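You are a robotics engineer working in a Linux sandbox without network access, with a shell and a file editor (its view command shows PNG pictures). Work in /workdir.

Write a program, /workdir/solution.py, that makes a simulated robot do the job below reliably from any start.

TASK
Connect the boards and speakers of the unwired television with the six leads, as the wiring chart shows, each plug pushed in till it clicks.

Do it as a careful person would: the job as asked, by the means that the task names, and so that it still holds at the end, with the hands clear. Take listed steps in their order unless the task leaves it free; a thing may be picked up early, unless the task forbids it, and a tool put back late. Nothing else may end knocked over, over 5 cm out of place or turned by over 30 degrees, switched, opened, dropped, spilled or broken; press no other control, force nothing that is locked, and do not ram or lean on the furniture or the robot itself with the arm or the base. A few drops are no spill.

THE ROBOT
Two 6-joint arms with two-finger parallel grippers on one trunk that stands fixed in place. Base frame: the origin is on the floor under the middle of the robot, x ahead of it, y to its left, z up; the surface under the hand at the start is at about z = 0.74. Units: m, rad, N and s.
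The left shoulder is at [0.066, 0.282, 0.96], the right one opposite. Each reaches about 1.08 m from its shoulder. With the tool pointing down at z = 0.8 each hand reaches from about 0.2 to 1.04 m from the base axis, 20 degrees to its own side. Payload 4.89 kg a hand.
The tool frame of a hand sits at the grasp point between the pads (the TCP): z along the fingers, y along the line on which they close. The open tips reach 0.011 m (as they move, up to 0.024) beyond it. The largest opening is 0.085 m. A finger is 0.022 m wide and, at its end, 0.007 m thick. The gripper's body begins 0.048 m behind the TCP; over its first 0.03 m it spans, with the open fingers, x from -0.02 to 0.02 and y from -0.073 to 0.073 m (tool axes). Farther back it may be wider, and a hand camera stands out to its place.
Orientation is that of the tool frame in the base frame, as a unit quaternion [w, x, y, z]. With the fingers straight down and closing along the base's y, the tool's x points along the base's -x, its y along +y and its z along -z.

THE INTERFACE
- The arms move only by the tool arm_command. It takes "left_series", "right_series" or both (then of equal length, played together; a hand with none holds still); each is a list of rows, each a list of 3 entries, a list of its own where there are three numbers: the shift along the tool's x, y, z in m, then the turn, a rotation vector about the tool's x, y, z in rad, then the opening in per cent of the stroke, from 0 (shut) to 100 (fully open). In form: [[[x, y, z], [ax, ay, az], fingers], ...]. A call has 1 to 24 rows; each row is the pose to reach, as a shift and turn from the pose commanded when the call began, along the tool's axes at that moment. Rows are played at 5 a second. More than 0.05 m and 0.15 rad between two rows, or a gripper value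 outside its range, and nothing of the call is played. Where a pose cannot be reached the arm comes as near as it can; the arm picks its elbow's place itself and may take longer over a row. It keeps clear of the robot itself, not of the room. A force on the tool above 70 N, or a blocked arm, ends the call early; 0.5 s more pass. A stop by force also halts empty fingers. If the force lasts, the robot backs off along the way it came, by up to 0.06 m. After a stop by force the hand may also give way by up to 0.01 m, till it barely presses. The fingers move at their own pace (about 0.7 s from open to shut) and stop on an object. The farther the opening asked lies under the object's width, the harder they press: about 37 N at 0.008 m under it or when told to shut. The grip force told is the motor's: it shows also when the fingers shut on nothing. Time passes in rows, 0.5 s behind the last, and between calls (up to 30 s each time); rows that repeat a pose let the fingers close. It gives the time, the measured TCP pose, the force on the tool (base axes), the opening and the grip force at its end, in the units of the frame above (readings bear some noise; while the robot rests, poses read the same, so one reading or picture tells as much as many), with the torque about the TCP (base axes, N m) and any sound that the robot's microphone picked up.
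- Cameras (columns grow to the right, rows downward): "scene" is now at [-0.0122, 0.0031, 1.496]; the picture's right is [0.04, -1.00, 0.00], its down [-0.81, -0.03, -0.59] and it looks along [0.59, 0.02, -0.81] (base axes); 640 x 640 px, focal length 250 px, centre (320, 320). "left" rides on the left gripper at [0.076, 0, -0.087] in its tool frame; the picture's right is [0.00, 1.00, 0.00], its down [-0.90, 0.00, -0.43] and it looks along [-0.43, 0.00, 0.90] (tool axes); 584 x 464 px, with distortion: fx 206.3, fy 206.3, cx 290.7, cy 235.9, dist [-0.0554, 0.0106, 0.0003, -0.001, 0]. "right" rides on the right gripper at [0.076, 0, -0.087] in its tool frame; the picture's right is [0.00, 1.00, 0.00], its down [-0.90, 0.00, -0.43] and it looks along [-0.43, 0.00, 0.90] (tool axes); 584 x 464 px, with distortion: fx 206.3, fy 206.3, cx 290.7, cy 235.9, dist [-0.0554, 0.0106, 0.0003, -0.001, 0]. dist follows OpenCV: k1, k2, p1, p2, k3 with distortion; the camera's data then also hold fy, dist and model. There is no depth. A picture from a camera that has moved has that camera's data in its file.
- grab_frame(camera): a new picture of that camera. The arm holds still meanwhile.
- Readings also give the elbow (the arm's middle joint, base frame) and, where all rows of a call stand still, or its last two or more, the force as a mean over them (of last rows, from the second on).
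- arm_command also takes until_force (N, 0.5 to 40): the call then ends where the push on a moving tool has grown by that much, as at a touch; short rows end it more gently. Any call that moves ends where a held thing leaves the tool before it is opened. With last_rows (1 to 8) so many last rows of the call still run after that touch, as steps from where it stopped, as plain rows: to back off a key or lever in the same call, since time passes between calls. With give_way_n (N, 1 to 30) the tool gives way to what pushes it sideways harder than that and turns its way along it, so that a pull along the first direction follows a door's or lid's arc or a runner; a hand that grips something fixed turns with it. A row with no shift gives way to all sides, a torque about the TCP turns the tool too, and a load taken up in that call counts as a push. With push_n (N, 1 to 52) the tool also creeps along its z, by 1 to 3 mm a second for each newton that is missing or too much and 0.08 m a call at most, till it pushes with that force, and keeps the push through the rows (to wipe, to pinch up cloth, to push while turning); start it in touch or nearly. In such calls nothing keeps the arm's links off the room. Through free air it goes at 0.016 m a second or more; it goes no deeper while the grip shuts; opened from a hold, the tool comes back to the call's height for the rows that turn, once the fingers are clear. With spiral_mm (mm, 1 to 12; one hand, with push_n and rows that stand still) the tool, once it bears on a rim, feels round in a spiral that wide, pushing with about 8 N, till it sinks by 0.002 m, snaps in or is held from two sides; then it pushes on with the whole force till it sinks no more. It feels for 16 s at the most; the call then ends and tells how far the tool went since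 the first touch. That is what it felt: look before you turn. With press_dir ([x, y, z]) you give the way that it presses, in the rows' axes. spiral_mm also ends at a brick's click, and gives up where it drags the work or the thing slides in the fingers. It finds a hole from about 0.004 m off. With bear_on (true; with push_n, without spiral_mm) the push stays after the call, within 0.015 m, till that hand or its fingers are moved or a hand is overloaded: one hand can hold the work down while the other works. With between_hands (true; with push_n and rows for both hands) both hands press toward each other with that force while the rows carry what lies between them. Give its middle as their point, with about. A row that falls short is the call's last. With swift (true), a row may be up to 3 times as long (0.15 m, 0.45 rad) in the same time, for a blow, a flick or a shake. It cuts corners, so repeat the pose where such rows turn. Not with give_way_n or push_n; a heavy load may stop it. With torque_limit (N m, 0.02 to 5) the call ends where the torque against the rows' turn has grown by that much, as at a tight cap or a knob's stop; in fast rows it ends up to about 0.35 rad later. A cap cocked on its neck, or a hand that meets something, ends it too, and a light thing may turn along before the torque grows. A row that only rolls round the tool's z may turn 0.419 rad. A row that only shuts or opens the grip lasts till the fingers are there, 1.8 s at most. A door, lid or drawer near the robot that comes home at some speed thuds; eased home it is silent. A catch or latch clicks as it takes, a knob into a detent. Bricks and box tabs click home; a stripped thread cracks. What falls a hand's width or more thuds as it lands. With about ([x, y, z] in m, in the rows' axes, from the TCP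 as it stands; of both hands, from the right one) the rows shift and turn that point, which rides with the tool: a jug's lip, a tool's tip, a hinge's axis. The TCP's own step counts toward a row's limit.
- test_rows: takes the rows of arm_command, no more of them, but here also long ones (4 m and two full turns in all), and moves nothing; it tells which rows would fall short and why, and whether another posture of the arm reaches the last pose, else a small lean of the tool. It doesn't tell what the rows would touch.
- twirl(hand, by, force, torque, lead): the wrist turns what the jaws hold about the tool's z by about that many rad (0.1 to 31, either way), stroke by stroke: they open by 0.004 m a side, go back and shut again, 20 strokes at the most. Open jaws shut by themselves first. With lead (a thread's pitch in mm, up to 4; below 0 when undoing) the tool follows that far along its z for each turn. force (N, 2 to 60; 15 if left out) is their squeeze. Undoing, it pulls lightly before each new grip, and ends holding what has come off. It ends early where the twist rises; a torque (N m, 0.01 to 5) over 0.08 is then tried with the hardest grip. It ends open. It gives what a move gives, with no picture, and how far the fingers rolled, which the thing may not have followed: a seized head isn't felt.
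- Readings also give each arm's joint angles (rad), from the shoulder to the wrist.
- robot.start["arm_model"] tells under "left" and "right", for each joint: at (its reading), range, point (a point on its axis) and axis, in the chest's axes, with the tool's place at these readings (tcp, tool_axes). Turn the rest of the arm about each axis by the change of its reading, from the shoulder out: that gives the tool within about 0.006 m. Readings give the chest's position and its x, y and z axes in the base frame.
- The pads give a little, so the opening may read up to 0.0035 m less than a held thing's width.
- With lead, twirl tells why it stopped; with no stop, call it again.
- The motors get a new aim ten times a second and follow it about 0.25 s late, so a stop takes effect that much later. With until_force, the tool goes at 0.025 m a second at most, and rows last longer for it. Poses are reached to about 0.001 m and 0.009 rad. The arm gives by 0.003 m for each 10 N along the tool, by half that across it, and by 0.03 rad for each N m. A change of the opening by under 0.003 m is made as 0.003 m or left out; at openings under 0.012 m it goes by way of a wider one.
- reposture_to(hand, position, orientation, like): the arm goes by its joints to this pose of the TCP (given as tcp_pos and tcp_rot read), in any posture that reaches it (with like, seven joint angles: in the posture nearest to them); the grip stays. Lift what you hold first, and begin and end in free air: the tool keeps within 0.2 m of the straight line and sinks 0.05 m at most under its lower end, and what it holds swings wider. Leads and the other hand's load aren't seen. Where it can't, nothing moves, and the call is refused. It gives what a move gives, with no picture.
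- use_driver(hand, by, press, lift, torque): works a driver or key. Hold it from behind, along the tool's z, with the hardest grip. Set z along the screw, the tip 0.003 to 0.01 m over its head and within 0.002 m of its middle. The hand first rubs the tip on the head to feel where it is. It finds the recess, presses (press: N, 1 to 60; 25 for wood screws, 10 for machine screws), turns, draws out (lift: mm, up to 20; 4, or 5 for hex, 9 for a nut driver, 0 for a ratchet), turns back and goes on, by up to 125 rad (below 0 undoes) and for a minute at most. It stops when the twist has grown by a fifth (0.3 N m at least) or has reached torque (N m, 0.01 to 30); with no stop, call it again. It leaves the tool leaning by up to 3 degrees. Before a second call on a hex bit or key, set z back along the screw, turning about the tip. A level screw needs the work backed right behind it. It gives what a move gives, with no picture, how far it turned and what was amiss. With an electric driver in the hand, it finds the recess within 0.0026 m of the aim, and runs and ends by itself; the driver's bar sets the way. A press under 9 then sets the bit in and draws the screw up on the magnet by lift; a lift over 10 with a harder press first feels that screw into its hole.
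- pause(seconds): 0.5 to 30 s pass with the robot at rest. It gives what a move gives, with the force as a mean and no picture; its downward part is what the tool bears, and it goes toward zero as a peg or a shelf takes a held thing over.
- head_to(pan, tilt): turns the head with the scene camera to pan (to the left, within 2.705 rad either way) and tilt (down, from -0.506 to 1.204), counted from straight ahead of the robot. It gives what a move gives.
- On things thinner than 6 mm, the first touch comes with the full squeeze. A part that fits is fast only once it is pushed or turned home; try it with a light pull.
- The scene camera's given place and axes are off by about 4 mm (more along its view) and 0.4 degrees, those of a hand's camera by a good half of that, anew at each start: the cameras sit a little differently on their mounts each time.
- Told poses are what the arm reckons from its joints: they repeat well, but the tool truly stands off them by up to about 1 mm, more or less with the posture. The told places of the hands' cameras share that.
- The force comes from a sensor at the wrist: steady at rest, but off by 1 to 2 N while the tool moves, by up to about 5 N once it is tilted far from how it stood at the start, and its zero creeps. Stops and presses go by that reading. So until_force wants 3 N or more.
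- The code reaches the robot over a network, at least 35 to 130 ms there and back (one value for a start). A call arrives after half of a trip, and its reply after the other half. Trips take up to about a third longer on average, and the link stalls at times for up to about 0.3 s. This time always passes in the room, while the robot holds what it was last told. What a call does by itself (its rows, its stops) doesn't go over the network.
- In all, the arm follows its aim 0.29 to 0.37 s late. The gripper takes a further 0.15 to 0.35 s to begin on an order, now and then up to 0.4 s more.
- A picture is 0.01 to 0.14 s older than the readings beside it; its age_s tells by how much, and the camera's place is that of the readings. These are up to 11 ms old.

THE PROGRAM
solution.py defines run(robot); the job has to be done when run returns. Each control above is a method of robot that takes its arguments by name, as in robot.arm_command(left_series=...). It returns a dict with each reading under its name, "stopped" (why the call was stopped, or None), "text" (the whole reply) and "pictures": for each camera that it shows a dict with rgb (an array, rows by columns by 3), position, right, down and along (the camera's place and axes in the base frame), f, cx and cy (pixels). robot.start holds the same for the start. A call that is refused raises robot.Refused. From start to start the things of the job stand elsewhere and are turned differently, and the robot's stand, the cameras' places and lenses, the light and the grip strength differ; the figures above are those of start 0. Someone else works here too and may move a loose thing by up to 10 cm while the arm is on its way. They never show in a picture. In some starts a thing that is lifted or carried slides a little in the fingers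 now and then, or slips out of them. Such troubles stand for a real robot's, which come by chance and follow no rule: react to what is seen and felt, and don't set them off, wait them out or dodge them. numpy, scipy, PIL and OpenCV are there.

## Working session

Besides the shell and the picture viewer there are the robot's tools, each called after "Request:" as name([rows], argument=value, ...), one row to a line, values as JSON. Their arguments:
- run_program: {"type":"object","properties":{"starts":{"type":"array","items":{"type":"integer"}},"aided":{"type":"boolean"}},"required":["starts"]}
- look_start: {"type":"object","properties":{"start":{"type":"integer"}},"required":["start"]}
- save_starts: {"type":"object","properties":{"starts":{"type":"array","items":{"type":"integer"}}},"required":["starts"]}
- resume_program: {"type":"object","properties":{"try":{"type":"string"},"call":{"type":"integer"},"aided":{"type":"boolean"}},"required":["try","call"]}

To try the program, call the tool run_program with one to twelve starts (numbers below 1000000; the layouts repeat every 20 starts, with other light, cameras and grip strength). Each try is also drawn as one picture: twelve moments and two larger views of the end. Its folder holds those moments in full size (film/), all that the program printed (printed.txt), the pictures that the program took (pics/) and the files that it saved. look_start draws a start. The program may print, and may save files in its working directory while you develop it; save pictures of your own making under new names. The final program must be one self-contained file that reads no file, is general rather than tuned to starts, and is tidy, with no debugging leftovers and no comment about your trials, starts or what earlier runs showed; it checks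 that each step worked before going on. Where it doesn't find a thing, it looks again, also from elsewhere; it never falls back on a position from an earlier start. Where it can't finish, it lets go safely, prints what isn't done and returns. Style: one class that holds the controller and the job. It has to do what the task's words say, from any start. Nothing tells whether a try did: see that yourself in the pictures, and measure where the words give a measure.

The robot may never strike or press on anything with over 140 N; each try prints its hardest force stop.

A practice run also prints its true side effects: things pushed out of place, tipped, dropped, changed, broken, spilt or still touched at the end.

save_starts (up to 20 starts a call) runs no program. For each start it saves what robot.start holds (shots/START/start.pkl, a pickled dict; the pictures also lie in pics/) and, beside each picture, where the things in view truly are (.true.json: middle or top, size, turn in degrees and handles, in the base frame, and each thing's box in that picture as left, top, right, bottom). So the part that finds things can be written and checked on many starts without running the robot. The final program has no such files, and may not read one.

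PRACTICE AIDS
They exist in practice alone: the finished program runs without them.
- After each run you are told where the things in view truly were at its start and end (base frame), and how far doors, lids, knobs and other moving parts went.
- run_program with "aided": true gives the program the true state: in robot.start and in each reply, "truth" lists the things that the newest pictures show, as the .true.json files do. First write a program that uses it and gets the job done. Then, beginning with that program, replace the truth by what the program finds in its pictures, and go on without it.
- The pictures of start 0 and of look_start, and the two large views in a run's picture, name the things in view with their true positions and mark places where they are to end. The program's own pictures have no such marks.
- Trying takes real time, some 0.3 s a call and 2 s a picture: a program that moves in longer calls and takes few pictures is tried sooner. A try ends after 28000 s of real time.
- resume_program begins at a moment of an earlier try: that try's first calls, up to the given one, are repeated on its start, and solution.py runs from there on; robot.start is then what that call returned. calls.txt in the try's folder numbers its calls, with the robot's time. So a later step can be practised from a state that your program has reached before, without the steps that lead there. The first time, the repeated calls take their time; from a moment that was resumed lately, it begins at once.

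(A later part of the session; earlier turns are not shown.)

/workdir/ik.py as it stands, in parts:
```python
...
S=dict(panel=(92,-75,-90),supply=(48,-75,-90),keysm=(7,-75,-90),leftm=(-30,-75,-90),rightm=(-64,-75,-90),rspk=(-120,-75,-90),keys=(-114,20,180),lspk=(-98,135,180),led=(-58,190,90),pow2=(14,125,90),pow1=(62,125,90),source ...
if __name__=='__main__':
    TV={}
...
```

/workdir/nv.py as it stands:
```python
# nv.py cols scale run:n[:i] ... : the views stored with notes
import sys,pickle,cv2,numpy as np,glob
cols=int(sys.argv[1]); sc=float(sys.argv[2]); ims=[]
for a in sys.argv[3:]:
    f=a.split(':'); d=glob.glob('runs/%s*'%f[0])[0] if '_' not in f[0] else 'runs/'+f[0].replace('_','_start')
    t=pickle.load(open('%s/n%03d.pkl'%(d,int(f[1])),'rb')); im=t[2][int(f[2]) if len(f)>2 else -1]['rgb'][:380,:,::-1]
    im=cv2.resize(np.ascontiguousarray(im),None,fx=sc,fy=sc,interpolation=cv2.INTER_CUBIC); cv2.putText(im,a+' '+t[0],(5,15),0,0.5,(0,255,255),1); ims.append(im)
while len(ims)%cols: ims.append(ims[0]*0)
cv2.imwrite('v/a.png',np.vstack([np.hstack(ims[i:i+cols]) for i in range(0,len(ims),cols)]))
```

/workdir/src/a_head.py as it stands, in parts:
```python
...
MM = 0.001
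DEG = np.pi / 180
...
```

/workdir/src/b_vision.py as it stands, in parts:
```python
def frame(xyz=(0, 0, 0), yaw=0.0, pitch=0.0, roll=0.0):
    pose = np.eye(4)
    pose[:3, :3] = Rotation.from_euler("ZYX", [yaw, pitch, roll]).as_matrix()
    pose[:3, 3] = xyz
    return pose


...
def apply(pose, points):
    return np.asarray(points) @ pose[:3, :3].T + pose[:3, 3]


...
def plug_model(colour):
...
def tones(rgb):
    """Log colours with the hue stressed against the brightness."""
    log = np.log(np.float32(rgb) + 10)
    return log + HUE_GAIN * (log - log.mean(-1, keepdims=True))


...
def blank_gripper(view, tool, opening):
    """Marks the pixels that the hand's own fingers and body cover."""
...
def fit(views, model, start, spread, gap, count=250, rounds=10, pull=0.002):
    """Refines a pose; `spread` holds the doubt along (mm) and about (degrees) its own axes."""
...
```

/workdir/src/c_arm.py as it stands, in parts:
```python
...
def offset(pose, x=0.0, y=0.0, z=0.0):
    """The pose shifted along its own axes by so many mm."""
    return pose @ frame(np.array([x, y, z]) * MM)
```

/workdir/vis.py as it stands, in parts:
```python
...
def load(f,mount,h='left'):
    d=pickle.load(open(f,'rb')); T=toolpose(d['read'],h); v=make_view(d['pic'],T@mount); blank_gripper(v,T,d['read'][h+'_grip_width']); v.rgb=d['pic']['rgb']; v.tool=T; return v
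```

View /workdir/v/a.png

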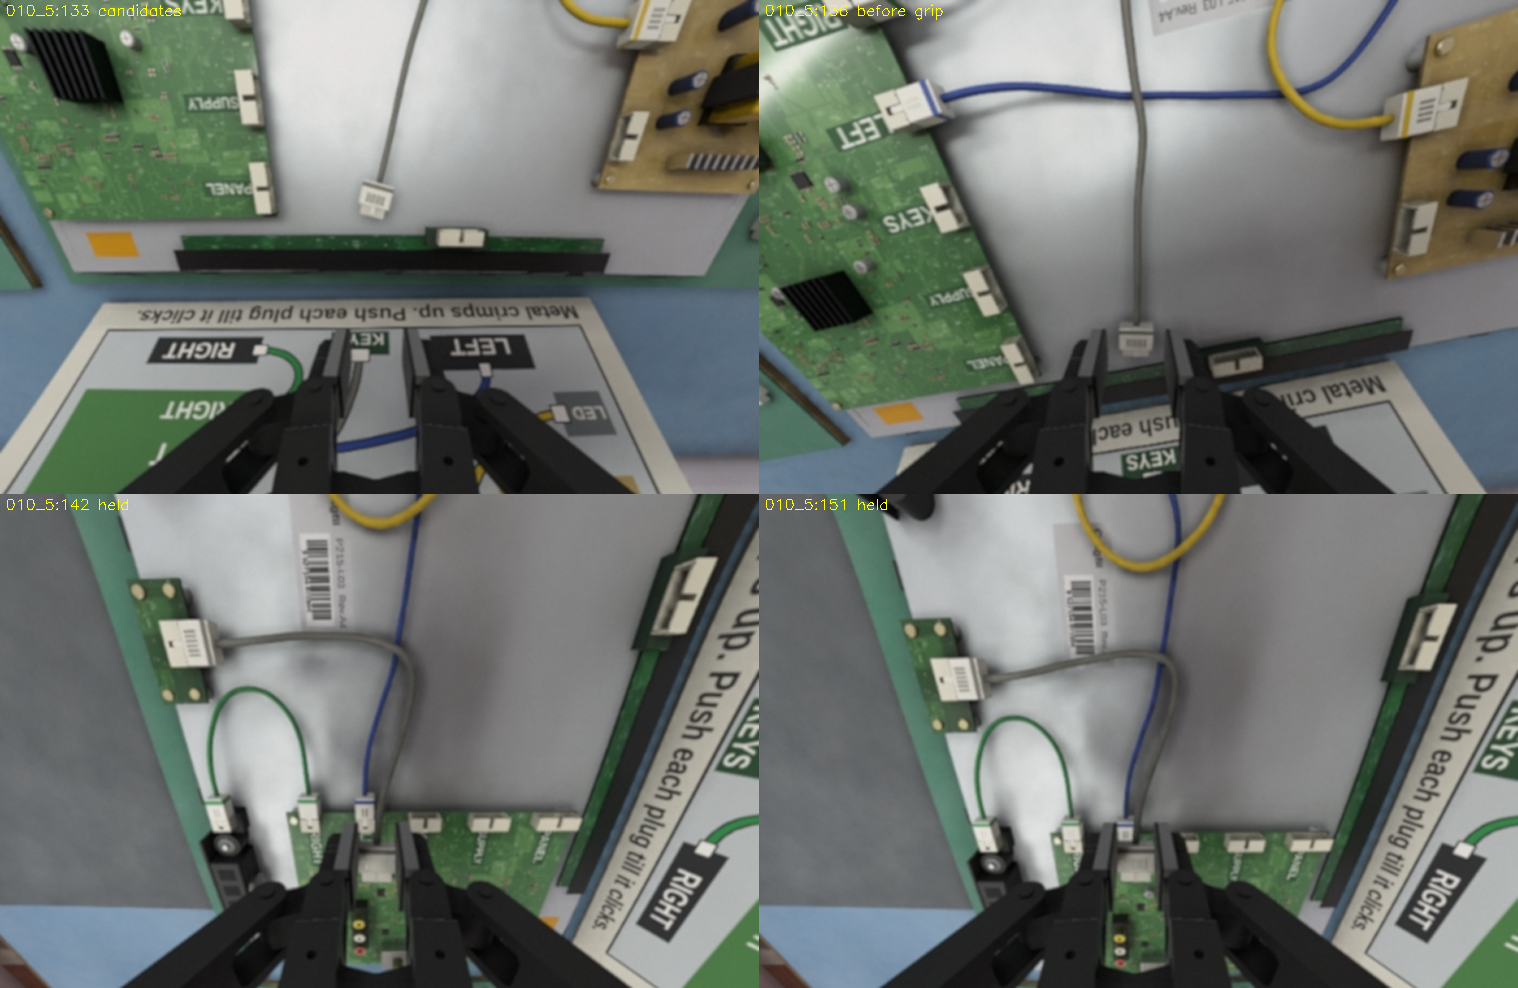

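```bash
cd /workdir; sed -n 140,153p runs/010_start5/printed.txt | cut -c1-200; echo; grep -h " push " runs/010_start*/printed.txt | awk '{$1="";$2="";$3="";print}' | cut -c1-100 | head -80
```

```text
140 c296 t525 L width 19.20
141 c298 t531 L width 19.20
142 c299 t531 L held grey p113 (-0.01) <0.9 0.1 0.0|0.0 -0.0 0.0>
143 c299 t531 L socket main KEYS p113 (0.31) <-2.0 0.3 0.0|-0.0 -0.0 0.0>
144 c301 t538 L roof <-2.4 -0.2 5.7|-0.0 0.0 -0.0>
145 c302 t541 L front <-9.4 -0.1 -0.2|-0.1 0.0 -0.0>
146 c303 t542 L push 4.50 [-1.11 0.45 -0.52] [14.90 -0.04 -0.10] False
147 c304 t543 L push 3 [0.79 0.58 -1.32] [16.50 1.55 -0.40] False
148 c306 t545 L push 7 [5.12 0.80 -1.10] [13.60 1.26 2.20] False
149 c308 t547 L push 9 [10.49 0.81 -1.02] [14.60 1.26 2.40] False
150 c311 t553 L width 19.20
151 c312 t553 L held grey p114 (0.08) <-0.6 0.1 0.0|0.0 -0.0 0.0>
152 c312 t553 L socket main KEYS p114 (-0.02) <-11.5 -1.5 0.0|-0.0 -0.0 0.0>
Trouble: the main KEYS socket is not where it was

   L push 4.50 [0.34 0.24 0.36] [11.41 -3.76 0.60] True
   L push 4.50 [-0.57 0.17 0.17] [12.59 1.94 -1.30] True
   L push 4.50 [0.75 -0.38 0.18] [14.90 -0.65 -2.80] True
   L push 4.50 [0.27 -0.20 0.28] [12.60 0.14 -1.80] True
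   L push 4.50 [0.44 0.20 0.52] [13.39 1.65 -3.80] True
   L push 4.50 [-0.05 -0.35 0.33] [13.50 0.55 -2.00] True
   L push 4.50 [0.78 0.06 0.21] [10.60 -0.36 2.60] True
   L push 4.50 [0.65 0.30 0.16] [9.60 -0.27 -2.70] True
   L push 4.50 [-0.34 -0.41 0.36] [10.39 2.74 -2.50] True
   L push 4.50 [0.34 0.57 -0.05] [15.21 -2.75 -3.70] True
   L push 4.50 [-0.10 -0.06 0.31] [11.39 1.74 0.70] True
   L push 4.50 [0.21 -0.21 0.30] [12.19 2.34 -1.70] True
   L push 4.50 [0.26 -0.07 0.23] [12.40 -1.44 0.20] True
   L push 4.50 [-0.32 -0.05 0.44] [14.61 2.06 -5.50] True
   L push 4.50 [0.36 -0.24 0.22] [13.11 3.16 -2.20] True
   L push 4.50 [0.40 -0.25 0.30] [11.81 2.97 0.30] True
   L push 4.50 [0.49 0.30 0.41] [15.10 1.36 -1.10] True
   L push 4.50 [0.19 0.23 0.24] [12.20 1.67 -2.60] True
   L push 4.50 [0.51 -0.31 0.37] [12.40 -0.14 2.70] True
   L push 4.50 [0.37 0.37 0.07] [10.60 -1.33 -2.20] True
   L push 4.50 [0.29 -0.30 0.46] [10.31 2.67 -0.60] True
   L push 4.50 [-0.09 -0.36 0.16] [14.60 -1.14 -5.60] True
   L push 4.50 [-0.06 -0.53 0.06] [14.41 1.96 1.30] True
   L push 4.50 [0.38 -0.23 0.14] [10.60 1.17 -3.00] True
   R push 4.50 [1.02 -0.13 0.53] [10.88 4.24 0.90] True
   R push 4.50 [0.36 -0.19 0.37] [10.41 -1.66 -0.40] True
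   L push 4.50 [0.39 -0.10 0.28] [9.60 -1.27 -2.10] True
   L push 4.50 [0.68 -0.05 0.28] [8.99 1.43 0.40] True
   L push 4.50 [0.40 -0.13 0.15] [11.79 2.64 -3.90] True
   L push 4.50 [0.95 0.40 0.26] [11.40 1.34 -1.50] True
   R push 4.50 [0.03 -0.39 0.41] [12.19 3.34 1.10] True
   R push 4.50 [0.02 -0.21 0.28] [10.70 0.84 0.10] True
   L push 4.50 [-0.33 -0.12 -0.05] [15.81 -3.34 -2.60] True
   L push 4.50 [-0.18 -0.06 0.30] [11.39 1.84 -1.00] True
   L push 4.50 [-2.36 -0.05 0.39] [19.28 5.97 -3.90] True
   R push 4.50 [0.06 0.28 0.36] [11.80 0.23 0.30] True
   R push 4.50 [-0.06 0.12 0.24] [11.51 -4.47 0.50] True
   L push 4.50 [0.95 0.32 0.29] [10.30 1.33 -0.10] True
   L push 4.50 [0.76 -0.22 0.16] [8.09 2.12 0.10] True
   L push 4.50 [0.22 0.13 0.11] [11.59 2.83 -2.10] True
   L push 4.50 [-0.19 0.09 0.43] [12.09 3.43 -4.20] True
   R push 4.50 [-0.50 -0.46 0.34] [12.60 1.63 2.10] True
   R push 4.50 [-0.61 -0.29 0.16] [13.30 -1.66 0.60] True
   R push 4.50 [-0.21 -0.21 0.34] [10.80 -1.67 1.00] True
   L push 4.50 [0.43 -0.48 0.58] [12.11 -2.47 -3.30] True
   L push 4.50 [0.47 0.07 0.17] [11.10 -1.17 -3.40] True
   L push 4.50 [-0.11 0.25 0.20] [9.09 2.62 -1.60] True
   L push 4.50 [-0.16 -0.35 0.57] [14.00 0.36 0.70] True
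   L push 4.50 [0.16 0.05 0.49] [10.81 1.77 -2.30] True
   L push 4.50 [0.33 -0.42 -0.07] [11.40 1.37 -0.10] True
   L push 4.50 [1.34 -0.33 0.30] [8.40 -0.23 0.10] True
   L push 4.50 [-0.32 0.23 0.19] [13.61 2.36 -1.40] True
   L push 4.50 [-0.12 0.10 0.02] [13.00 0.76 -1.10] True
   L push 4.50 [0.02 -0.61 0.54] [12.80 -1.14 2.80] True
   L push 4.50 [-1.11 0.45 -0.52] [14.90 -0.04 -0.10] False
   L push 3 [0.79 0.58 -1.32] [16.50 1.55 -0.40] False
   L push 7 [5.12 0.80 -1.10] [13.60 1.26 2.20] False
   L push 9 [10.49 0.81 -1.02] [14.60 1.26 2.40] False
   L push 4.50 [-0.32 -0.06 0.27] [12.70 4.80 -1.30] True
   L push 4.50 [0.94 0.73 0.04] [13.30 -2.00 -3.10] True
   L push 4.50 [-0.05 0.01 0.36] [9.20 0.40 0.10] True
   L push 4.50 [-0.50 -0.20 0.22] [11.50 3.10 -1.00] True
   R push 4.50 [0.05 -0.09 0.16] [10.09 2.52 2.60] True
   R push 4.50 [-0.32 0.04 -0.08] [12.10 -1.87 2.50] True
   L push 4.50 [0.55 0.14 0.26] [12.50 1.43 0.00] True
   L push 4.50 [0.72 -0.52 0.29] [8.80 1.42 0.20] True
   L push 4.50 [0.80 -0.26 0.20] [9.59 2.62 -3.20] True
   L push 4.50 [0.16 -0.09 0.31] [11.60 1.93 -2.00] True
   L push 4.50 [0.52 -0.08 0.48] [10.80 -0.08 2.00] True
   L push 4.50 [0.49 0.24 0.21] [11.10 0.72 -0.70] True
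   L push 4.50 [-0.01 0.07 0.07] [11.00 1.52 -1.90] True
   L push 4.50 [0.36 -0.16 -0.18] [14.41 -2.27 -5.00] True
   L push 4.50 [0.34 -0.09 0.27] [9.40 0.82 1.50] True
   L push 4.50 [0.18 -0.32 0.14] [10.90 1.92 -3.00] True
```

```bash
cd /workdir; python3 nv.py 2 1.3 010_15:140 010_15:141 010_15:142 010_15:144; grep -n "^14[0-6] " runs/010_start15/printed.txt | cut -c1-250
```

```text
141:140 c306 t529 R candidates grey p113 ((0.33 <103.8 -13.7 27.5|-14.4 -0.0 0.0>) (0.31 <103.8 -13.8 27.5|-14.6 -0.0 0.0>) (0.16 <93.8 -11.5 27.5|166.8 -0.0 0.0>) (0.16 <115.9 -17.5 27.5|-12.1 -0.0 0.0>))
142:141 c308 t536 R plug grey p114 ((0.22 <103.9 -13.7 26.6|-12.8 -0.0 0.0>))
143:142 c310 t540 R plug grey p115 ((0.16 <104.7 -13.5 17.4|-14.3 -0.0 0.0>))
144:143 c312 t544 R candidates grey p116 ((0.23 <180.5 26.5 27.5|178.5 -0.0 0.0>) (0.19 <103.6 -13.6 27.5|-14.4 -0.0 0.0>) (0.19 <181.1 40.8 27.5|101.6 -0.0 0.0>) (0.15 <182.3 18.1 27.5|96.8 -0.0 0.0>))
145:144 c314 t550 R plug grey p117 ((0.25 <186.0 27.1 16.1|179.9 16.4 8.4>))
146:145 c314 t550 R grasp (right -1 -30)
147:146 c318 t565 R before grip grey p118 ((0.13 <186.0 27.1 16.1|179.9 16.4 8.4>))
```

View /workdir/v/a.png

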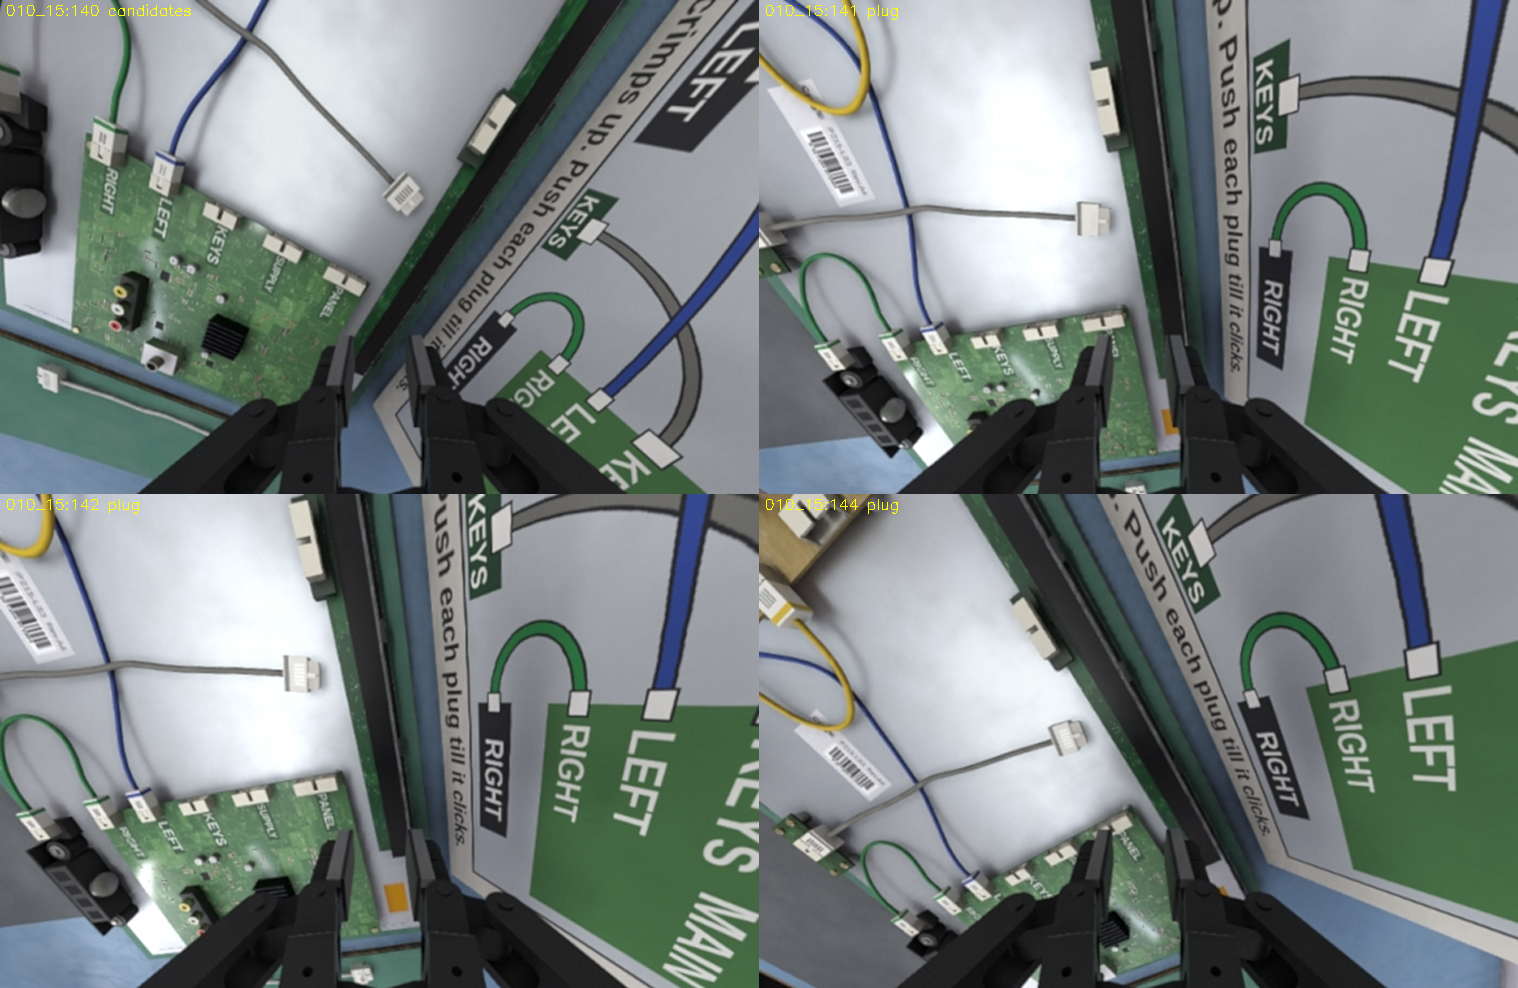

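```bash
cd /workdir; cat vis.py; cat > hz.py <<'E'
# hz.py run:n ... zoom on the held plug
import sys,pickle,cv2,numpy as np,glob
ims=[]
for a in sys.argv[1:]:
    f=a.split(':'); d='runs/'+f[0].replace('_','_start')
    t=pickle.load(open('%s/n%03d.pkl'%(d,int(f[1])),'rb')); im=t[2][-1]['rgb'][225:325,240:340,::-1]
    im=cv2.resize(np.ascontiguousarray(im),None,fx=3.6,fy=3.6,interpolation=cv2.INTER_CUBIC); cv2.putText(im,a+' %s %.2f'%(t[1],t[3][0][0]),(5,15),0,0.5,(0,255,255),1); ims.append(im)
while len(ims)%4: ims.append(ims[0]*0)
cv2.imwrite('v/a.png',np.vstack([np.hstack(ims[i:i+4]) for i in range(0,len(ims),4)]))
E
grep -H " held " runs/010_start*/printed.txt | awk '{print $1,$4,$6,$8,$9}' | sed 's/runs\///; s/\/printed.txt//; s/_start/_/' | awk '{gsub(/[()]/,"",$4); if ($4<0.16) print}'
```

```text
import pickle,json,time,glob,sys
exec(open('/workdir/src/a_head.py').read()+open('/workdir/src/b_vision.py').read()+open('/workdir/src/c_arm.py').read())
def toolpose(r,h):
    q=r[h+'_tcp_rot']; T=np.eye(4); T[:3,:3]=Rotation.from_quat([q[1],q[2],q[3],q[0]]).as_matrix(); T[:3,3]=r[h+'_tcp_pos']; return T
def draw(im,view,model,pose,sc,org=(0,0),col=(255,0,255)):
    for b in model:
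        s=np.reshape(b[1:],(3,2))*MM
        C=np.array([[s[0,i],s[1,j],s[2,k]] for i in(0,1) for j in(0,1) for k in(0,1)])
        u=(np.column_stack(pixels(view,apply(np.linalg.inv(view.pose)@pose,C)))-org+0.5)*sc
        for a,c in [(1,3),(3,7),(7,5),(5,1)]:
            cv2.line(im,tuple(np.int32(u[a]*16)),tuple(np.int32(u[c]*16)),col,1,cv2.LINE_AA,4)
def crop(rgb,view,model,pose,half=30,sc=4):
    u=np.int32(np.ravel(pixels(view,apply(np.linalg.inv(view.pose)@pose,[[0,0,0]]))))-half
    o=cv2.warpAffine(rgb,np.float32([[sc,0,-(u[0]-0.5)*sc-0.5],[0,sc,-(u[1]-0.5)*sc-0.5]]),(2*half*sc,)*2,flags=cv2.INTER_CUBIC)
    draw(o,view,model,pose,sc,u); return o
def tile(ims,cols,f='/workdir/v/a.png'):
    ims=list(ims)
    while len(ims)%cols: ims.append(np.zeros_like(ims[0]))
    cv2.imwrite(f,np.vstack([np.hstack(ims[i:i+cols]) for i in range(0,len(ims),cols)])[:,:,::-1])
def told(p):
    P=np.eye(4); P[:3]=np.column_stack([p["right"],p["down"],p["along"],p["position"]]); return P
def calib(st,h):
    p=st['pictures'][h]; T=toolpose(st,h)
    mount=np.linalg.inv(T)@told(p)
    u,_,vt=np.linalg.svd(mount[:3,:3]); mount[:3,:3]=u@vt
    v=make_view(p,mount)
    s,P=fit([v],finger_model(),np.eye(4),(1.5,1.5,1.5,0,0,0),2.5*MM,count=600)
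    s,P=fit([v],finger_model(),P,(.5,.5,.5,0,0,0),1*MM,count=1000)
    return s,np.linalg.inv(P)@mount,mount
def load(f,mount,h='left'):
    d=pickle.load(open(f,'rb')); T=toolpose(d['read'],h); v=make_view(d['pic'],T@mount); blank_gripper(v,T,d['read'][h+'_grip_width']); v.rgb=d['pic']['rgb']; v.tool=T; return v
010_0:71 L yellow 0.11 <-0.9
010_15:71 L yellow 0.09 <-1.1
010_18:71 L yellow 0.12 <0.0
010_5:21 L blue 0.12 <-0.2
010_5:70 L yellow 0.05 <-1.3
010_5:106 L green 0.15 <1.4
010_5:142 L grey -0.01 <0.9
010_5:151 L grey 0.08 <-0.6
010_7:71 L yellow 0.04 <-0.4
010_7:182 L white 0.12 <1.9
```

```bash
cd /workdir; grep -H " held grey" runs/010_start*/printed.txt | cut -c1-100; python3 hz.py 010_5:142 010_5:151 010_5:128 010_5:70 010_5:21 010_7:71 010_7:182 010_5:191 010_0:144 010_7:145 010_11:145 010_18:145 2>&1 | tail -1
```

```text
runs/010_start0/printed.txt:129 c277 t488 L held grey p109 (0.27) <1.4 -0.1 0.0|0.0 -0.0 0.0>
runs/010_start0/printed.txt:143 c299 t536 L held grey p113 (0.22) <-0.2 -0.2 0.0|0.0 -0.0 0.0>
runs/010_start11/printed.txt:129 c277 t467 L held grey p109 (0.27) <1.5 0.1 0.0|0.0 -0.0 0.0>
runs/010_start11/printed.txt:143 c299 t513 L held grey p113 (0.21) <-0.8 0.1 0.0|0.0 -0.0 0.0>
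runs/010_start15/printed.txt:135 c297 t512 R held grey p112 (0.19) <0.3 -0.1 0.0|0.0 -0.0 0.0>
runs/010_start18/printed.txt:129 c287 t503 R held grey p109 (0.23) <0.5 -0.2 0.0|0.0 -0.0 0.0>
runs/010_start18/printed.txt:143 c310 t559 R held grey p113 (0.25) <0.3 -0.0 0.0|0.0 -0.0 0.0>
runs/010_start5/printed.txt:128 c277 t483 L held grey p109 (0.22) <1.1 -0.0 0.0|0.0 -0.0 0.0>
runs/010_start5/printed.txt:142 c299 t531 L held grey p113 (-0.01) <0.9 0.1 0.0|0.0 -0.0 0.0>
runs/010_start5/printed.txt:151 c312 t553 L held grey p114 (0.08) <-0.6 0.1 0.0|0.0 -0.0 0.0>
runs/010_start7/printed.txt:132 c290 t491 L held grey p112 (0.19) <1.2 0.1 0.0|0.0 -0.0 0.0>
runs/010_start7/printed.txt:146 c312 t536 L held grey p116 (0.16) <0.3 -0.2 0.0|0.0 -0.0 0.0>
FileNotFoundError: [Errno 2] No such file or directory: 'runs/010_start7/n145.pkl'
```

```bash
cd /workdir; python3 hz.py 010_5:142 010_5:151 010_5:128 010_5:70 010_5:21 010_7:71 010_7:182 010_5:191 010_0:143 010_7:146 010_11:143 010_18:143 2>&1 | tail -1
```

```text
(no output)
```

View /workdir/v/a.png

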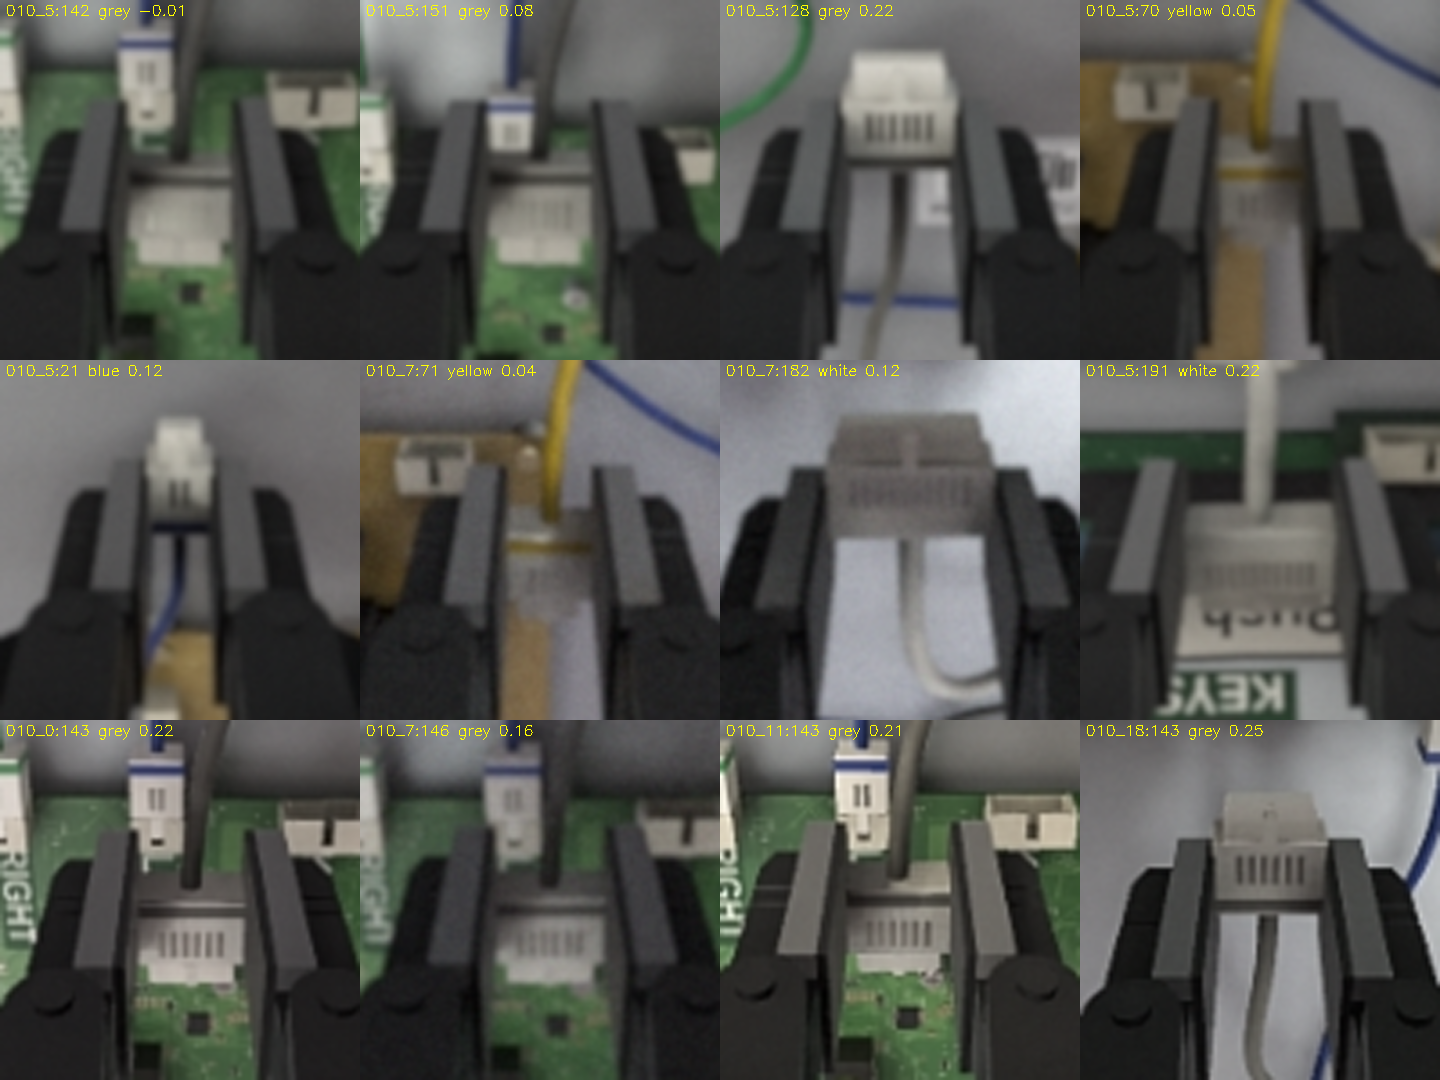

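```bash
cd /workdir; nproc; cat > t10.py <<'E'
from vis import *
from multiprocessing import Pool
def one(f):
    tag,name,views,found,S,hand,mount=pickle.load(open(f,'rb'))
    if tag!='held': return None
    d=views[0]; v=SimpleNamespace(**d); v.log=tones(cv2.GaussianBlur(np.float32(d['rgb']),(0,0),0.5)); 
    blank_gripper(v,np.eye(4),d['opening'])
    m=plug_model(name); H=found[0][1]; out=[]
    for p in range(-30,31,6):
        st=offset(offset(H,-8)@frame(pitch=p*DEG),8)
        s,P=fit([v],m,st,(2,.3,1.5,0,0,0),2.2*MM,rounds=6); s,P=fit([v],m,P,(.5,.3,.5,0,0,0),1.5*MM,rounds=6)
        out.append((s,p,apply(np.linalg.inv(H)@P,[-.008,0,0])/MM+[8,0,0]))
    b=max(out,key=lambda e:e[0])
    return '%s %s s%+d %.2f best %d %.2f gain %.2f (%.1f %.1f) | %s'%(f[5:].replace('_start','_').replace('.pkl',''),name,np.sign(H[0,0]),found[0][0],b[1],b[0],b[0]-out[5][0],b[2][0],b[2][2],' '.join('%2.0f'%(100*o[0]) for o in out))
if __name__=='__main__':
    with Pool() as p:
        for r in p.map(one,sorted(glob.glob('runs/010_start[057]/n*.pkl'))):
            if r: print(r)
E
time python3 t10.py; ls shots | head -30 | tr '\n' ' '; ls shots/1 shots/1/pics
```

```text
2
010_0/n021 blue s+1 0.22 best -12 0.23 gain 0.05 (1.1 0.3) |  7  8 19 23 23 17 20 16 14 13  9
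010_0/n035 blue s+1 0.26 best -6 0.28 gain 0.01 (0.7 0.3) | 12 14 17 27 28 27 26 22 22 15 18
010_0/n057 yellow s+1 0.24 best 0 0.24 gain 0.00 (-0.1 -0.2) |  3 12 16 21 24 24 22 17 18 14 15
010_0/n071 yellow s-1 0.11 best 0 0.13 gain 0.00 (-0.7 1.0) |  7  4  6 10 13 13 11  6  6  1 -10
010_0/n093 green s+1 0.27 best 6 0.26 gain 0.02 (-1.1 -1.3) | 14 14 16 22 23 24 26 23 21 17 20
010_0/n107 green s+1 0.28 best -6 0.27 gain 0.02 (0.1 -0.5) | 24 17 18 26 27 24 25 23 20 17 18
010_0/n129 grey s+1 0.27 best -6 0.29 gain 0.03 (0.7 0.1) | 13 12 15 21 29 26 28 24 19 15 11
010_0/n143 grey s-1 0.22 best 6 0.25 gain 0.05 (-1.5 1.2) |  1  3  5  7 17 20 25 14  9  7  1
010_0/n165 white s+1 0.24 best -6 0.27 gain 0.02 (0.1 -0.6) | 13 17 22 20 27 25 23 25 20 16 13
010_0/n179 white s-1 0.21 best 0 0.23 gain 0.00 (1.7 -2.2) | 21 20 17 21 19 23 22 21 16 15  8
010_0/n201 red s+1 0.25 best -6 0.29 gain 0.01 (1.1 0.6) |  7 13 19 21 29 29 29 25 19 17 13
010_0/n215 red s+1 0.31 best 6 0.34 gain 0.02 (-1.3 -1.1) | 16 13 18 22 29 32 34 27 24 22 12
010_5/n021 blue s+1 0.12 best 12 0.16 gain 0.03 (-0.9 -0.3) |  8  5 11 10 16 13 14 16 14 12 11
010_5/n035 blue s+1 0.16 best 6 0.19 gain 0.04 (-0.8 -0.8) |  9  8 13 13 16 15 19 14 16 15 14
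010_5/n057 yellow s+1 0.18 best 6 0.23 gain 0.00 (-1.1 -0.9) |  6  8 15 18 21 22 23 17 18 14 13
010_5/n070 yellow s-1 0.05 best -6 0.06 gain 0.01 (0.9 -0.8) |  4  3  3  4  6  4  2  2 -2 -4 -11
010_5/n092 green s+1 0.18 best 6 0.18 gain 0.03 (-0.6 -0.7) | 14 10 10 15 18 16 18 16 15 17 11
010_5/n106 green s+1 0.15 best -6 0.21 gain 0.05 (0.7 0.4) | 12 10 15 12 21 16 17 16 13 12 12
010_5/n128 grey s+1 0.22 best -6 0.24 gain 0.02 (0.5 0.1) | 20 19 22 22 24 22 23 23 19 19 10
010_5/n142 grey s-1 -0.01 best -12 0.06 gain 0.02 (1.9 -0.7) |  3  4 -1  6  3  4 -0 -1 -2 -6 -8
010_5/n151 grey s-1 0.08 best -18 0.13 gain 0.04 (3.7 -2.4) |  6  5 13  9 10  9  6  6 -2 -8 -4
010_5/n177 white s+1 0.22 best -6 0.23 gain 0.01 (0.1 -0.7) | 18 20 20 19 23 22 20 20 17 15 10
010_5/n191 white s-1 0.22 best -18 0.20 gain 0.01 (-0.7 1.6) | 19 19 20 19 20 20 20 19 17 15 10
010_5/n213 red s+1 0.21 best 0 0.24 gain 0.00 (-0.2 -0.5) |  9 14 18 23 23 24 22 21 19 15 12
010_5/n227 red s+1 0.22 best -6 0.27 gain 0.03 (1.4 1.2) | 10 11 17 23 27 24 26 22 18 19 14
010_7/n021 blue s+1 0.26 best -6 0.27 gain 0.01 (1.4 1.1) | 12 13 19 25 27 26 24 24 23 20 15
010_7/n035 blue s+1 0.24 best -6 0.28 gain 0.03 (1.4 1.4) | 14 14 18 21 28 24 24 21 19 16 19
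010_7/n057 yellow s+1 0.21 best 0 0.21 gain 0.00 (-0.3 -0.5) |  2  9 15 19 18 21 15 16 13 14 10
010_7/n071 yellow s-1 0.04 best -6 0.08 gain 0.02 (0.2 -0.1) |  3  1 -2  3  8  5  4  3  1 -5 -9
010_7/n093 green s+1 0.19 best -6 0.19 gain 0.01 (-0.2 -0.7) |  9  9  7 15 19 18 18 14 15 15 15
010_7/n110 green s+1 0.18 best 6 0.20 gain 0.01 (-0.6 -0.2) | 13 13 16 18 18 20 20 16 13 14 14
010_7/n132 grey s+1 0.19 best -6 0.20 gain 0.00 (0.1 -0.7) | 14 14 15 15 20 20 19 18 17 16 13
010_7/n146 grey s-1 0.16 best 6 0.17 gain 0.01 (-0.9 0.5) |  4  2  6  9 12 16 17  9  3  1 -2
010_7/n168 white s+1 0.27 best 0 0.26 gain 0.00 (-0.5 -0.8) | 15 22 18 22 24 26 24 25 21 19 14
010_7/n182 white s+1 0.12 best -6 0.12 gain 0.01 (0.5 -0.4) |  5  6  9 11 12 11 10  9  6  4  4
010_7/n204 red s+1 0.23 best 6 0.26 gain 0.02 (-1.4 -1.7) |  9  7 19 24 25 24 26 21 19 17 14
010_7/n218 red s+1 0.29 best 0 0.27 gain 0.00 (0.0 0.1) | 16 14 19 19 24 27 27 26 21 20 16
0 1 10 11 12 13 14 15 16 17 18 19 2 3 4 5 6 7 8 9 shots/1:
pics
start.pkl

shots/1/pics:
000_left.json
000_left.png
000_left.true.json
000_right.json
000_right.png
000_right.true.json
000_scene.json
000_scene.png
000_scene.true.json
real	0m51.243s
user	1m27.407s
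sys	0m9.471s
```

```bash
cd /workdir; ls runs; grep -h -i "push\|enter\|front" runs/00[4-7]*/printed.txt | cut -c1-130 | head -50
```

```text
002_start1
003_start0
004_start0
005_start0
006_start0
007_start0
008_start0
009_start0
009_start10
009_start3
010_start0
010_start11
010_start15
010_start18
010_start5
010_start7
```

```bash
cd /workdir; python3 - <<'E'
import json,cv2,numpy as np
for s in range(20):
    t=json.load(open(f'shots/{s}/pics/000_scene.true.json'))
    t=t if isinstance(t,list) else t.get('things',t)
    if s==1:
        for o in t: print({k:v for k,v in o.items() if k!='box'})
    print(s,[(o['name'][:10],[round(c*1000) for c in o.get('centre',o.get('top'))][:2]) for o in t if 'plug' not in o['name'] and 'lead' not in o['name'] and 'socket' not in o['name']])
ims=[cv2.imread(f'shots/{s}/pics/000_scene.png')[130:470,60:580] for s in (1,2,19,0,5,15)]
cv2.imwrite('v/a.png',np.vstack([np.hstack(ims[:3]),np.hstack(ims[3:])]))
E
```

```text
0 []
{'name': 'white lead', 'centre': [0.862, -0.246, 0.751], 'corners': [[0.777, -0.246, 0.752], [0.777, -0.246, 0.752], [0.947, -0.247, 0.752], [0.947, -0.247, 0.752]], 'top_z': 0.753}
{'name': 'white lead plug', 'centre': [0.768, -0.246, 0.752], 'size': [0.009, 0.027, 0.02], 'yaw': 0.0, 'tilt': 90, 'foot_top_z': [0.748, 0.757]}
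{'name': 'white lead plug', 'centre': [0.957, -0.248, 0.752], 'size': [0.009, 0.027, 0.02], 'yaw': 178.0, 'tilt': 90, 'foot_top_z': [0.748, 0.757]}
{'name': 'red lead', 'centre': [0.84, 0.37, 0.751], 'corners': [[0.732, 0.37, 0.752], [0.732, 0.37, 0.752], [0.948, 0.37, 0.752], [0.948, 0.37, 0.752]], 'top_z': 0.753}
{'name': 'red lead plug', 'centre': [0.723, 0.37, 0.752], 'size': [0.009, 0.023, 0.02], 'yaw': 0.0, 'tilt': 90, 'foot_top_z': [0.748, 0.757]}
{'name': 'red lead plug', 'centre': [0.957, 0.37, 0.752], 'size': [0.009, 0.023, 0.02], 'yaw': -180.0, 'tilt': 90, 'foot_top_z': [0.748, 0.757]}
{'name': 'yellow lead', 'centre': [0.84, 0.43, 0.751], 'corners': [[0.745, 0.43, 0.752], [0.745, 0.43, 0.752], [0.935, 0.43, 0.752], [0.935, 0.43, 0.752]], 'top_z': 0.753}
{'name': 'yellow lead plug', 'centre': [0.736, 0.43, 0.752], 'size': [0.009, 0.015, 0.02], 'yaw': 5.0, 'tilt': 90, 'foot_top_z': [0.748, 0.757]}
{'name': 'yellow lead plug', 'centre': [0.944, 0.43, 0.752], 'size': [0.009, 0.015, 0.02], 'yaw': 175.0, 'tilt': 90, 'foot_top_z': [0.748, 0.757]}
{'name': 'grey lead', 'centre': [0.862, -0.306, 0.751], 'corners': [[0.764, -0.305, 0.752], [0.764, -0.305, 0.752], [0.959, -0.308, 0.752], [0.959, -0.308, 0.752]], 'top_z': 0.753}
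{'name': 'grey lead plug', 'centre': [0.755, -0.305, 0.752], 'size': [0.009, 0.019, 0.02], 'yaw': -3.0, 'tilt': 90, 'foot_top_z': [0.748, 0.757]}
{'name': 'grey lead plug', 'centre': [0.968, -0.308, 0.752], 'size': [0.009, 0.019, 0.02], 'yaw': -179.0, 'tilt': 90, 'foot_top_z': [0.748, 0.757]}
{'name': 'blue lead', 'centre': [0.861, -0.361, 0.75], 'corners': [[0.734, -0.36, 0.752], [0.734, -0.36, 0.752], [0.989, -0.363, 0.752], [0.989, -0.363, 0.752]], 'top_z': 0.753}
{'name': 'blue lead plug', 'centre': [0.725, -0.36, 0.752], 'size': [0.009, 0.011, 0.02], 'yaw': -7.0, 'tilt': 90, 'foot_top_z': [0.748, 0.757]}
{'name': 'blue lead plug', 'centre': [0.998, -0.363, 0.752], 'size': [0.009, 0.011, 0.02], 'yaw': 179.0, 'tilt': 90, 'foot_top_z': [0.748, 0.757]}
{'name': 'green lead', 'centre': [0.84, 0.49, 0.751], 'corners': [[0.765, 0.49, 0.752], [0.765, 0.49, 0.752], [0.915, 0.49, 0.752], [0.915, 0.49, 0.752]], 'top_z': 0.752}
1 []
2 []
3 []
4 []
5 []
6 []
7 []
8 []
9 []
10 []
11 []
12 []
13 []
14 []
15 []
16 []
17 []
18 []
19 []
```

View /workdir/v/a.png

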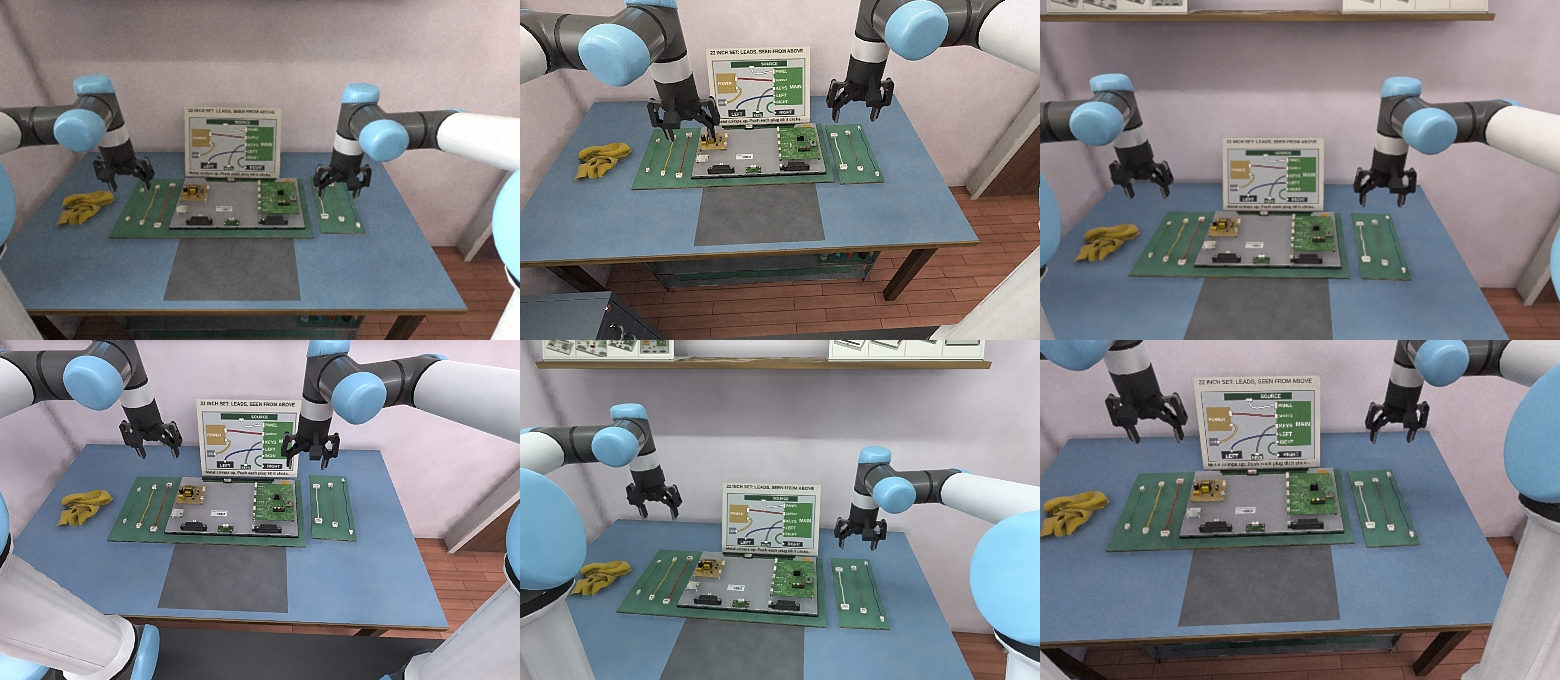

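```bash
cd /workdir; for r in 003 004 005 006 007 008; do echo "== $r"; grep -v "^ *$" runs/${r}_start0/printed.txt | grep -i -v "cand\|plug \|width\|held\|mount" | cut -c1-140 | head -14; done; head -3 runs/010_start5/calls.txt | cut -c1-200; sed -n 300,304p runs/010_start5/calls.txt | cut -c1-200
```

```text
== 003
clock: 1.8
left_tcp_pos: [0.5613, 0.3081, 1.0595]
left_tcp_rot: [0.0, 0.0, 1.0, 0.0]
left_force: [0.3, -0.5, 0.2]
left_wrist_torque: [0.06, 0.03, -0.01]
left_finger_force: 0.1
left_joint angles: [-0.045, 0.03, 0.0, 1.756, 1.785, 1.571, -0.045]
left_elbow: [0.073, 0.4141, 1.385]
right_tcp_pos: [0.5493, -0.2998, 1.0502]
right_tcp_rot: [0.001, 0.0, 1.0, 0.002]
right_force: [-0.2, 0.4, -0.2]
right_wrist_torque: [-0.06, -0.02, -0.01]
right_finger_force: 0.1
right_joint angles: [-0.031, 0.009, 0.0, 1.801, 1.812, 1.567, -0.03]
== 004
STOPPED stopped in row 6 (left hand): the force on the tool passed its limit at 70 N (the readings are from after the stop); the commanded p
STOPPED stopped in row 7 (left hand): the force on the tool passed its limit at 89 N (the readings are from after the stop); the commanded p
== 005
== 006
7.3 [0.5996, 0.4502, 0.776] [0.001, 0.0, 1.0, 0.0] F[-0.4, -0.4, 0.5] T[0.02, -0.05, -0.02] w0.0232 f0 []
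STOPPED stopped in row 13 (left hand): the force on the tool changed by as much as was asked; the commanded pose now lies on the row's line,
touch 10.7 [0.5998, 0.4504, 0.7721] [0.001, 0.0, 1.0, 0.0] F[-0.8, -0.5, 0.5] T[0.05, -0.08, -0.01] w0.0232 f0 ["stopped in row 13 (left han
11.8 [0.5998, 0.4504, 0.7721] [0.001, 0.0, 1.0, 0.0] F[-0.7, -0.5, 0.1] T[0.06, -0.08, 0.0] w0.0232 f0 []
15.8 [0.5309, 0.4196, 0.7732] [0.001, 0.0, 1.0, 0.0] F[-0.1, -1.0, 0.9] T[0.15, -0.01, -0.01] w0.0380 f0 []
grip 17.3 [0.5309, 0.4195, 0.7733] [0.001, 0.0, 1.0, 0.0] F[0.2, -1.4, 1.0] T[0.18, 0.02, -0.01] w0.0228 f37 []
19.2 [0.531, 0.4195, 0.7995] [0.001, 0.0, 1.0, 0.0] F[-0.2, -0.2, -0.1] T[0.0, -0.01, -0.02] w0.0228 f37 []
21.4 [0.5506, 0.4198, 0.8799] [0.001, 0.0, 1.0, 0.0] F[-0.5, -1.0, 0.2] T[0.13, -0.05, 0.01] w0.0228 f38 []
[([0.543, 0.42, 0.859], -90.0, 90, [0.854, 0.864])]
23.9 [0.6203, 0.4197, 0.9701] [0.001, 0.0, 1.0, 0.0] F[-0.3, -0.6, -0.1] T[0.05, -0.04, -0.03] w0.0228 f36 []
[([0.613, 0.42, 0.949], -94.0, 90, [0.945, 0.954])]
26.2 [0.6608, 0.4192, 1.05] [0.001, 0.0, 1.0, 0.0] F[-0.4, -0.4, -0.4] T[0.03, -0.04, -0.02] w0.0228 f37 []
[([0.653, 0.419, 1.029], -94.0, 90, [1.025, 1.034])]
29.9 [0.681, 0.2192, 1.049] [0.001, 0.708, 0.706, -0.002] F[0.2, -0.8, 0.6] T[0.09, 0.04, -0.02] w0.0232 f36 []
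== 007
Traceback (most recent call last):
  File "solution.py", line 818, in run
    job.run()
    ~~~~~~~^^
  File "solution.py", line 744, in run
    self.connect(colour)
    ~~~~~~~~~~~~^^^^^^^^
  File "solution.py", line 817, in <lambda>
    job.connect = lambda c: _cn(c) if c in ONLY else None
                            ~~~^^^
== 008
3 c14 t34 L set 0.13 0.16 <644.6 129.7 740.0|-0.2 -0.0 0.0> [0.33 0.38 0.45 0.42 0.39 0.41 0.45 0.54 0.49 0.41 0.35 0.36]
6 c18 t52 L grasp (left 1 0)
7 c20 t56 L before grip white p8 ((0.56 <-65.1 -323.9 11.9|177.3 -0.0 0.0>))
9 c23 t66 L touch 0.58
15 c35 t92 L socket main PANEL p10 (0.41) <0.3 1.7 0.0|0.0 -0.0 0.0>
16 c37 t100 L roof <-3.1 -0.1 6.5|-0.0 0.2 -0.2>
17 c38 t103 L front <-8.9 0.6 -0.5|-0.0 -0.2 -0.0>
18 c39 t105 L push -3.00 [-5.35 -0.12 0.45] [6.49 2.82 -0.50] False
19 c40 t106 L push -1.50 [-4.54 -0.14 0.50] [9.09 3.93 -0.70] False
20 c41 t108 L push 0.00 [-4.04 -0.15 0.50] [9.40 1.33 -0.30] False
21 c42 t109 L push 1.50 [-3.47 0.02 0.58] [11.29 2.34 -0.80] False
22 c43 t110 L push 3.00 [-2.73 -0.17 0.55] [13.79 3.25 -0.80] False
23 c44 t111 L push 4.50 [0.43 -0.16 0.58] [10.89 2.94 -0.60] True
24 c45 t112 L seated <0.5 -0.2 0.6|0.0 -0.2 -0.0>
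1 1.8 s arm_command
2 6.0 s arm_command
3 6.1 s grab_frame
300 534.0 s arm_command
301 537.9 s arm_command
302 540.6 s arm_command
303 542.0 s arm_command
304 542.9 s arm_command
```

```bash
cd /workdir; grep -n "^11[2-9] " runs/010_start15/printed.txt | cut -c1-250; python3 nv.py 2 1.3 010_15:112 010_15:118 009_10:157 010_5:157
```

```text
112:112 c244 t425 L candidates grey p87 ((0.22 <-119.4 -330.7 12.5|-168.2 -0.0 0.0>) (0.20 <-130.3 -386.4 12.5|-179.0 -0.0 0.0>) (0.19 <-119.6 -324.3 12.5|-173.4 -0.0 0.0>) (0.10 <-99.9 -337.6 12.5|-88.7 -0.0 0.0>))
113:113 c246 t431 L plug grey p88 ((0.22 <-119.6 -329.5 11.6|-170.5 -0.0 0.0>))
114:114 c246 t431 L grasp (left 1 0)
115:115 c248 t437 L before grip grey p89 ((0.26 <-119.6 -329.5 11.6|-170.5 -0.0 0.0>))
116:116 c248 t437 L plug grey p89 ((0.22 <-119.7 -329.7 10.3|-170.7 -0.0 0.0>))
117:117 c251 t445 L touch 9.50
119:118 c253 t447 L candidates grey p90 ((0.36 <-130.6 -385.7 12.5|-178.6 -0.0 0.0>) (0.26 <-119.9 -329.8 12.5|-172.2 -0.0 0.0>) (0.25 <-119.5 -330.7 12.5|-164.9 -0.0 0.0>) (0.24 <-119.9 -329.0 12.5|-171.2 -0.0 0.0>))
120:119 c255 t454 L plug grey p91 ((0.33 <-130.3 -386.7 10.1|-179.5 -0.0 0.0>))
```

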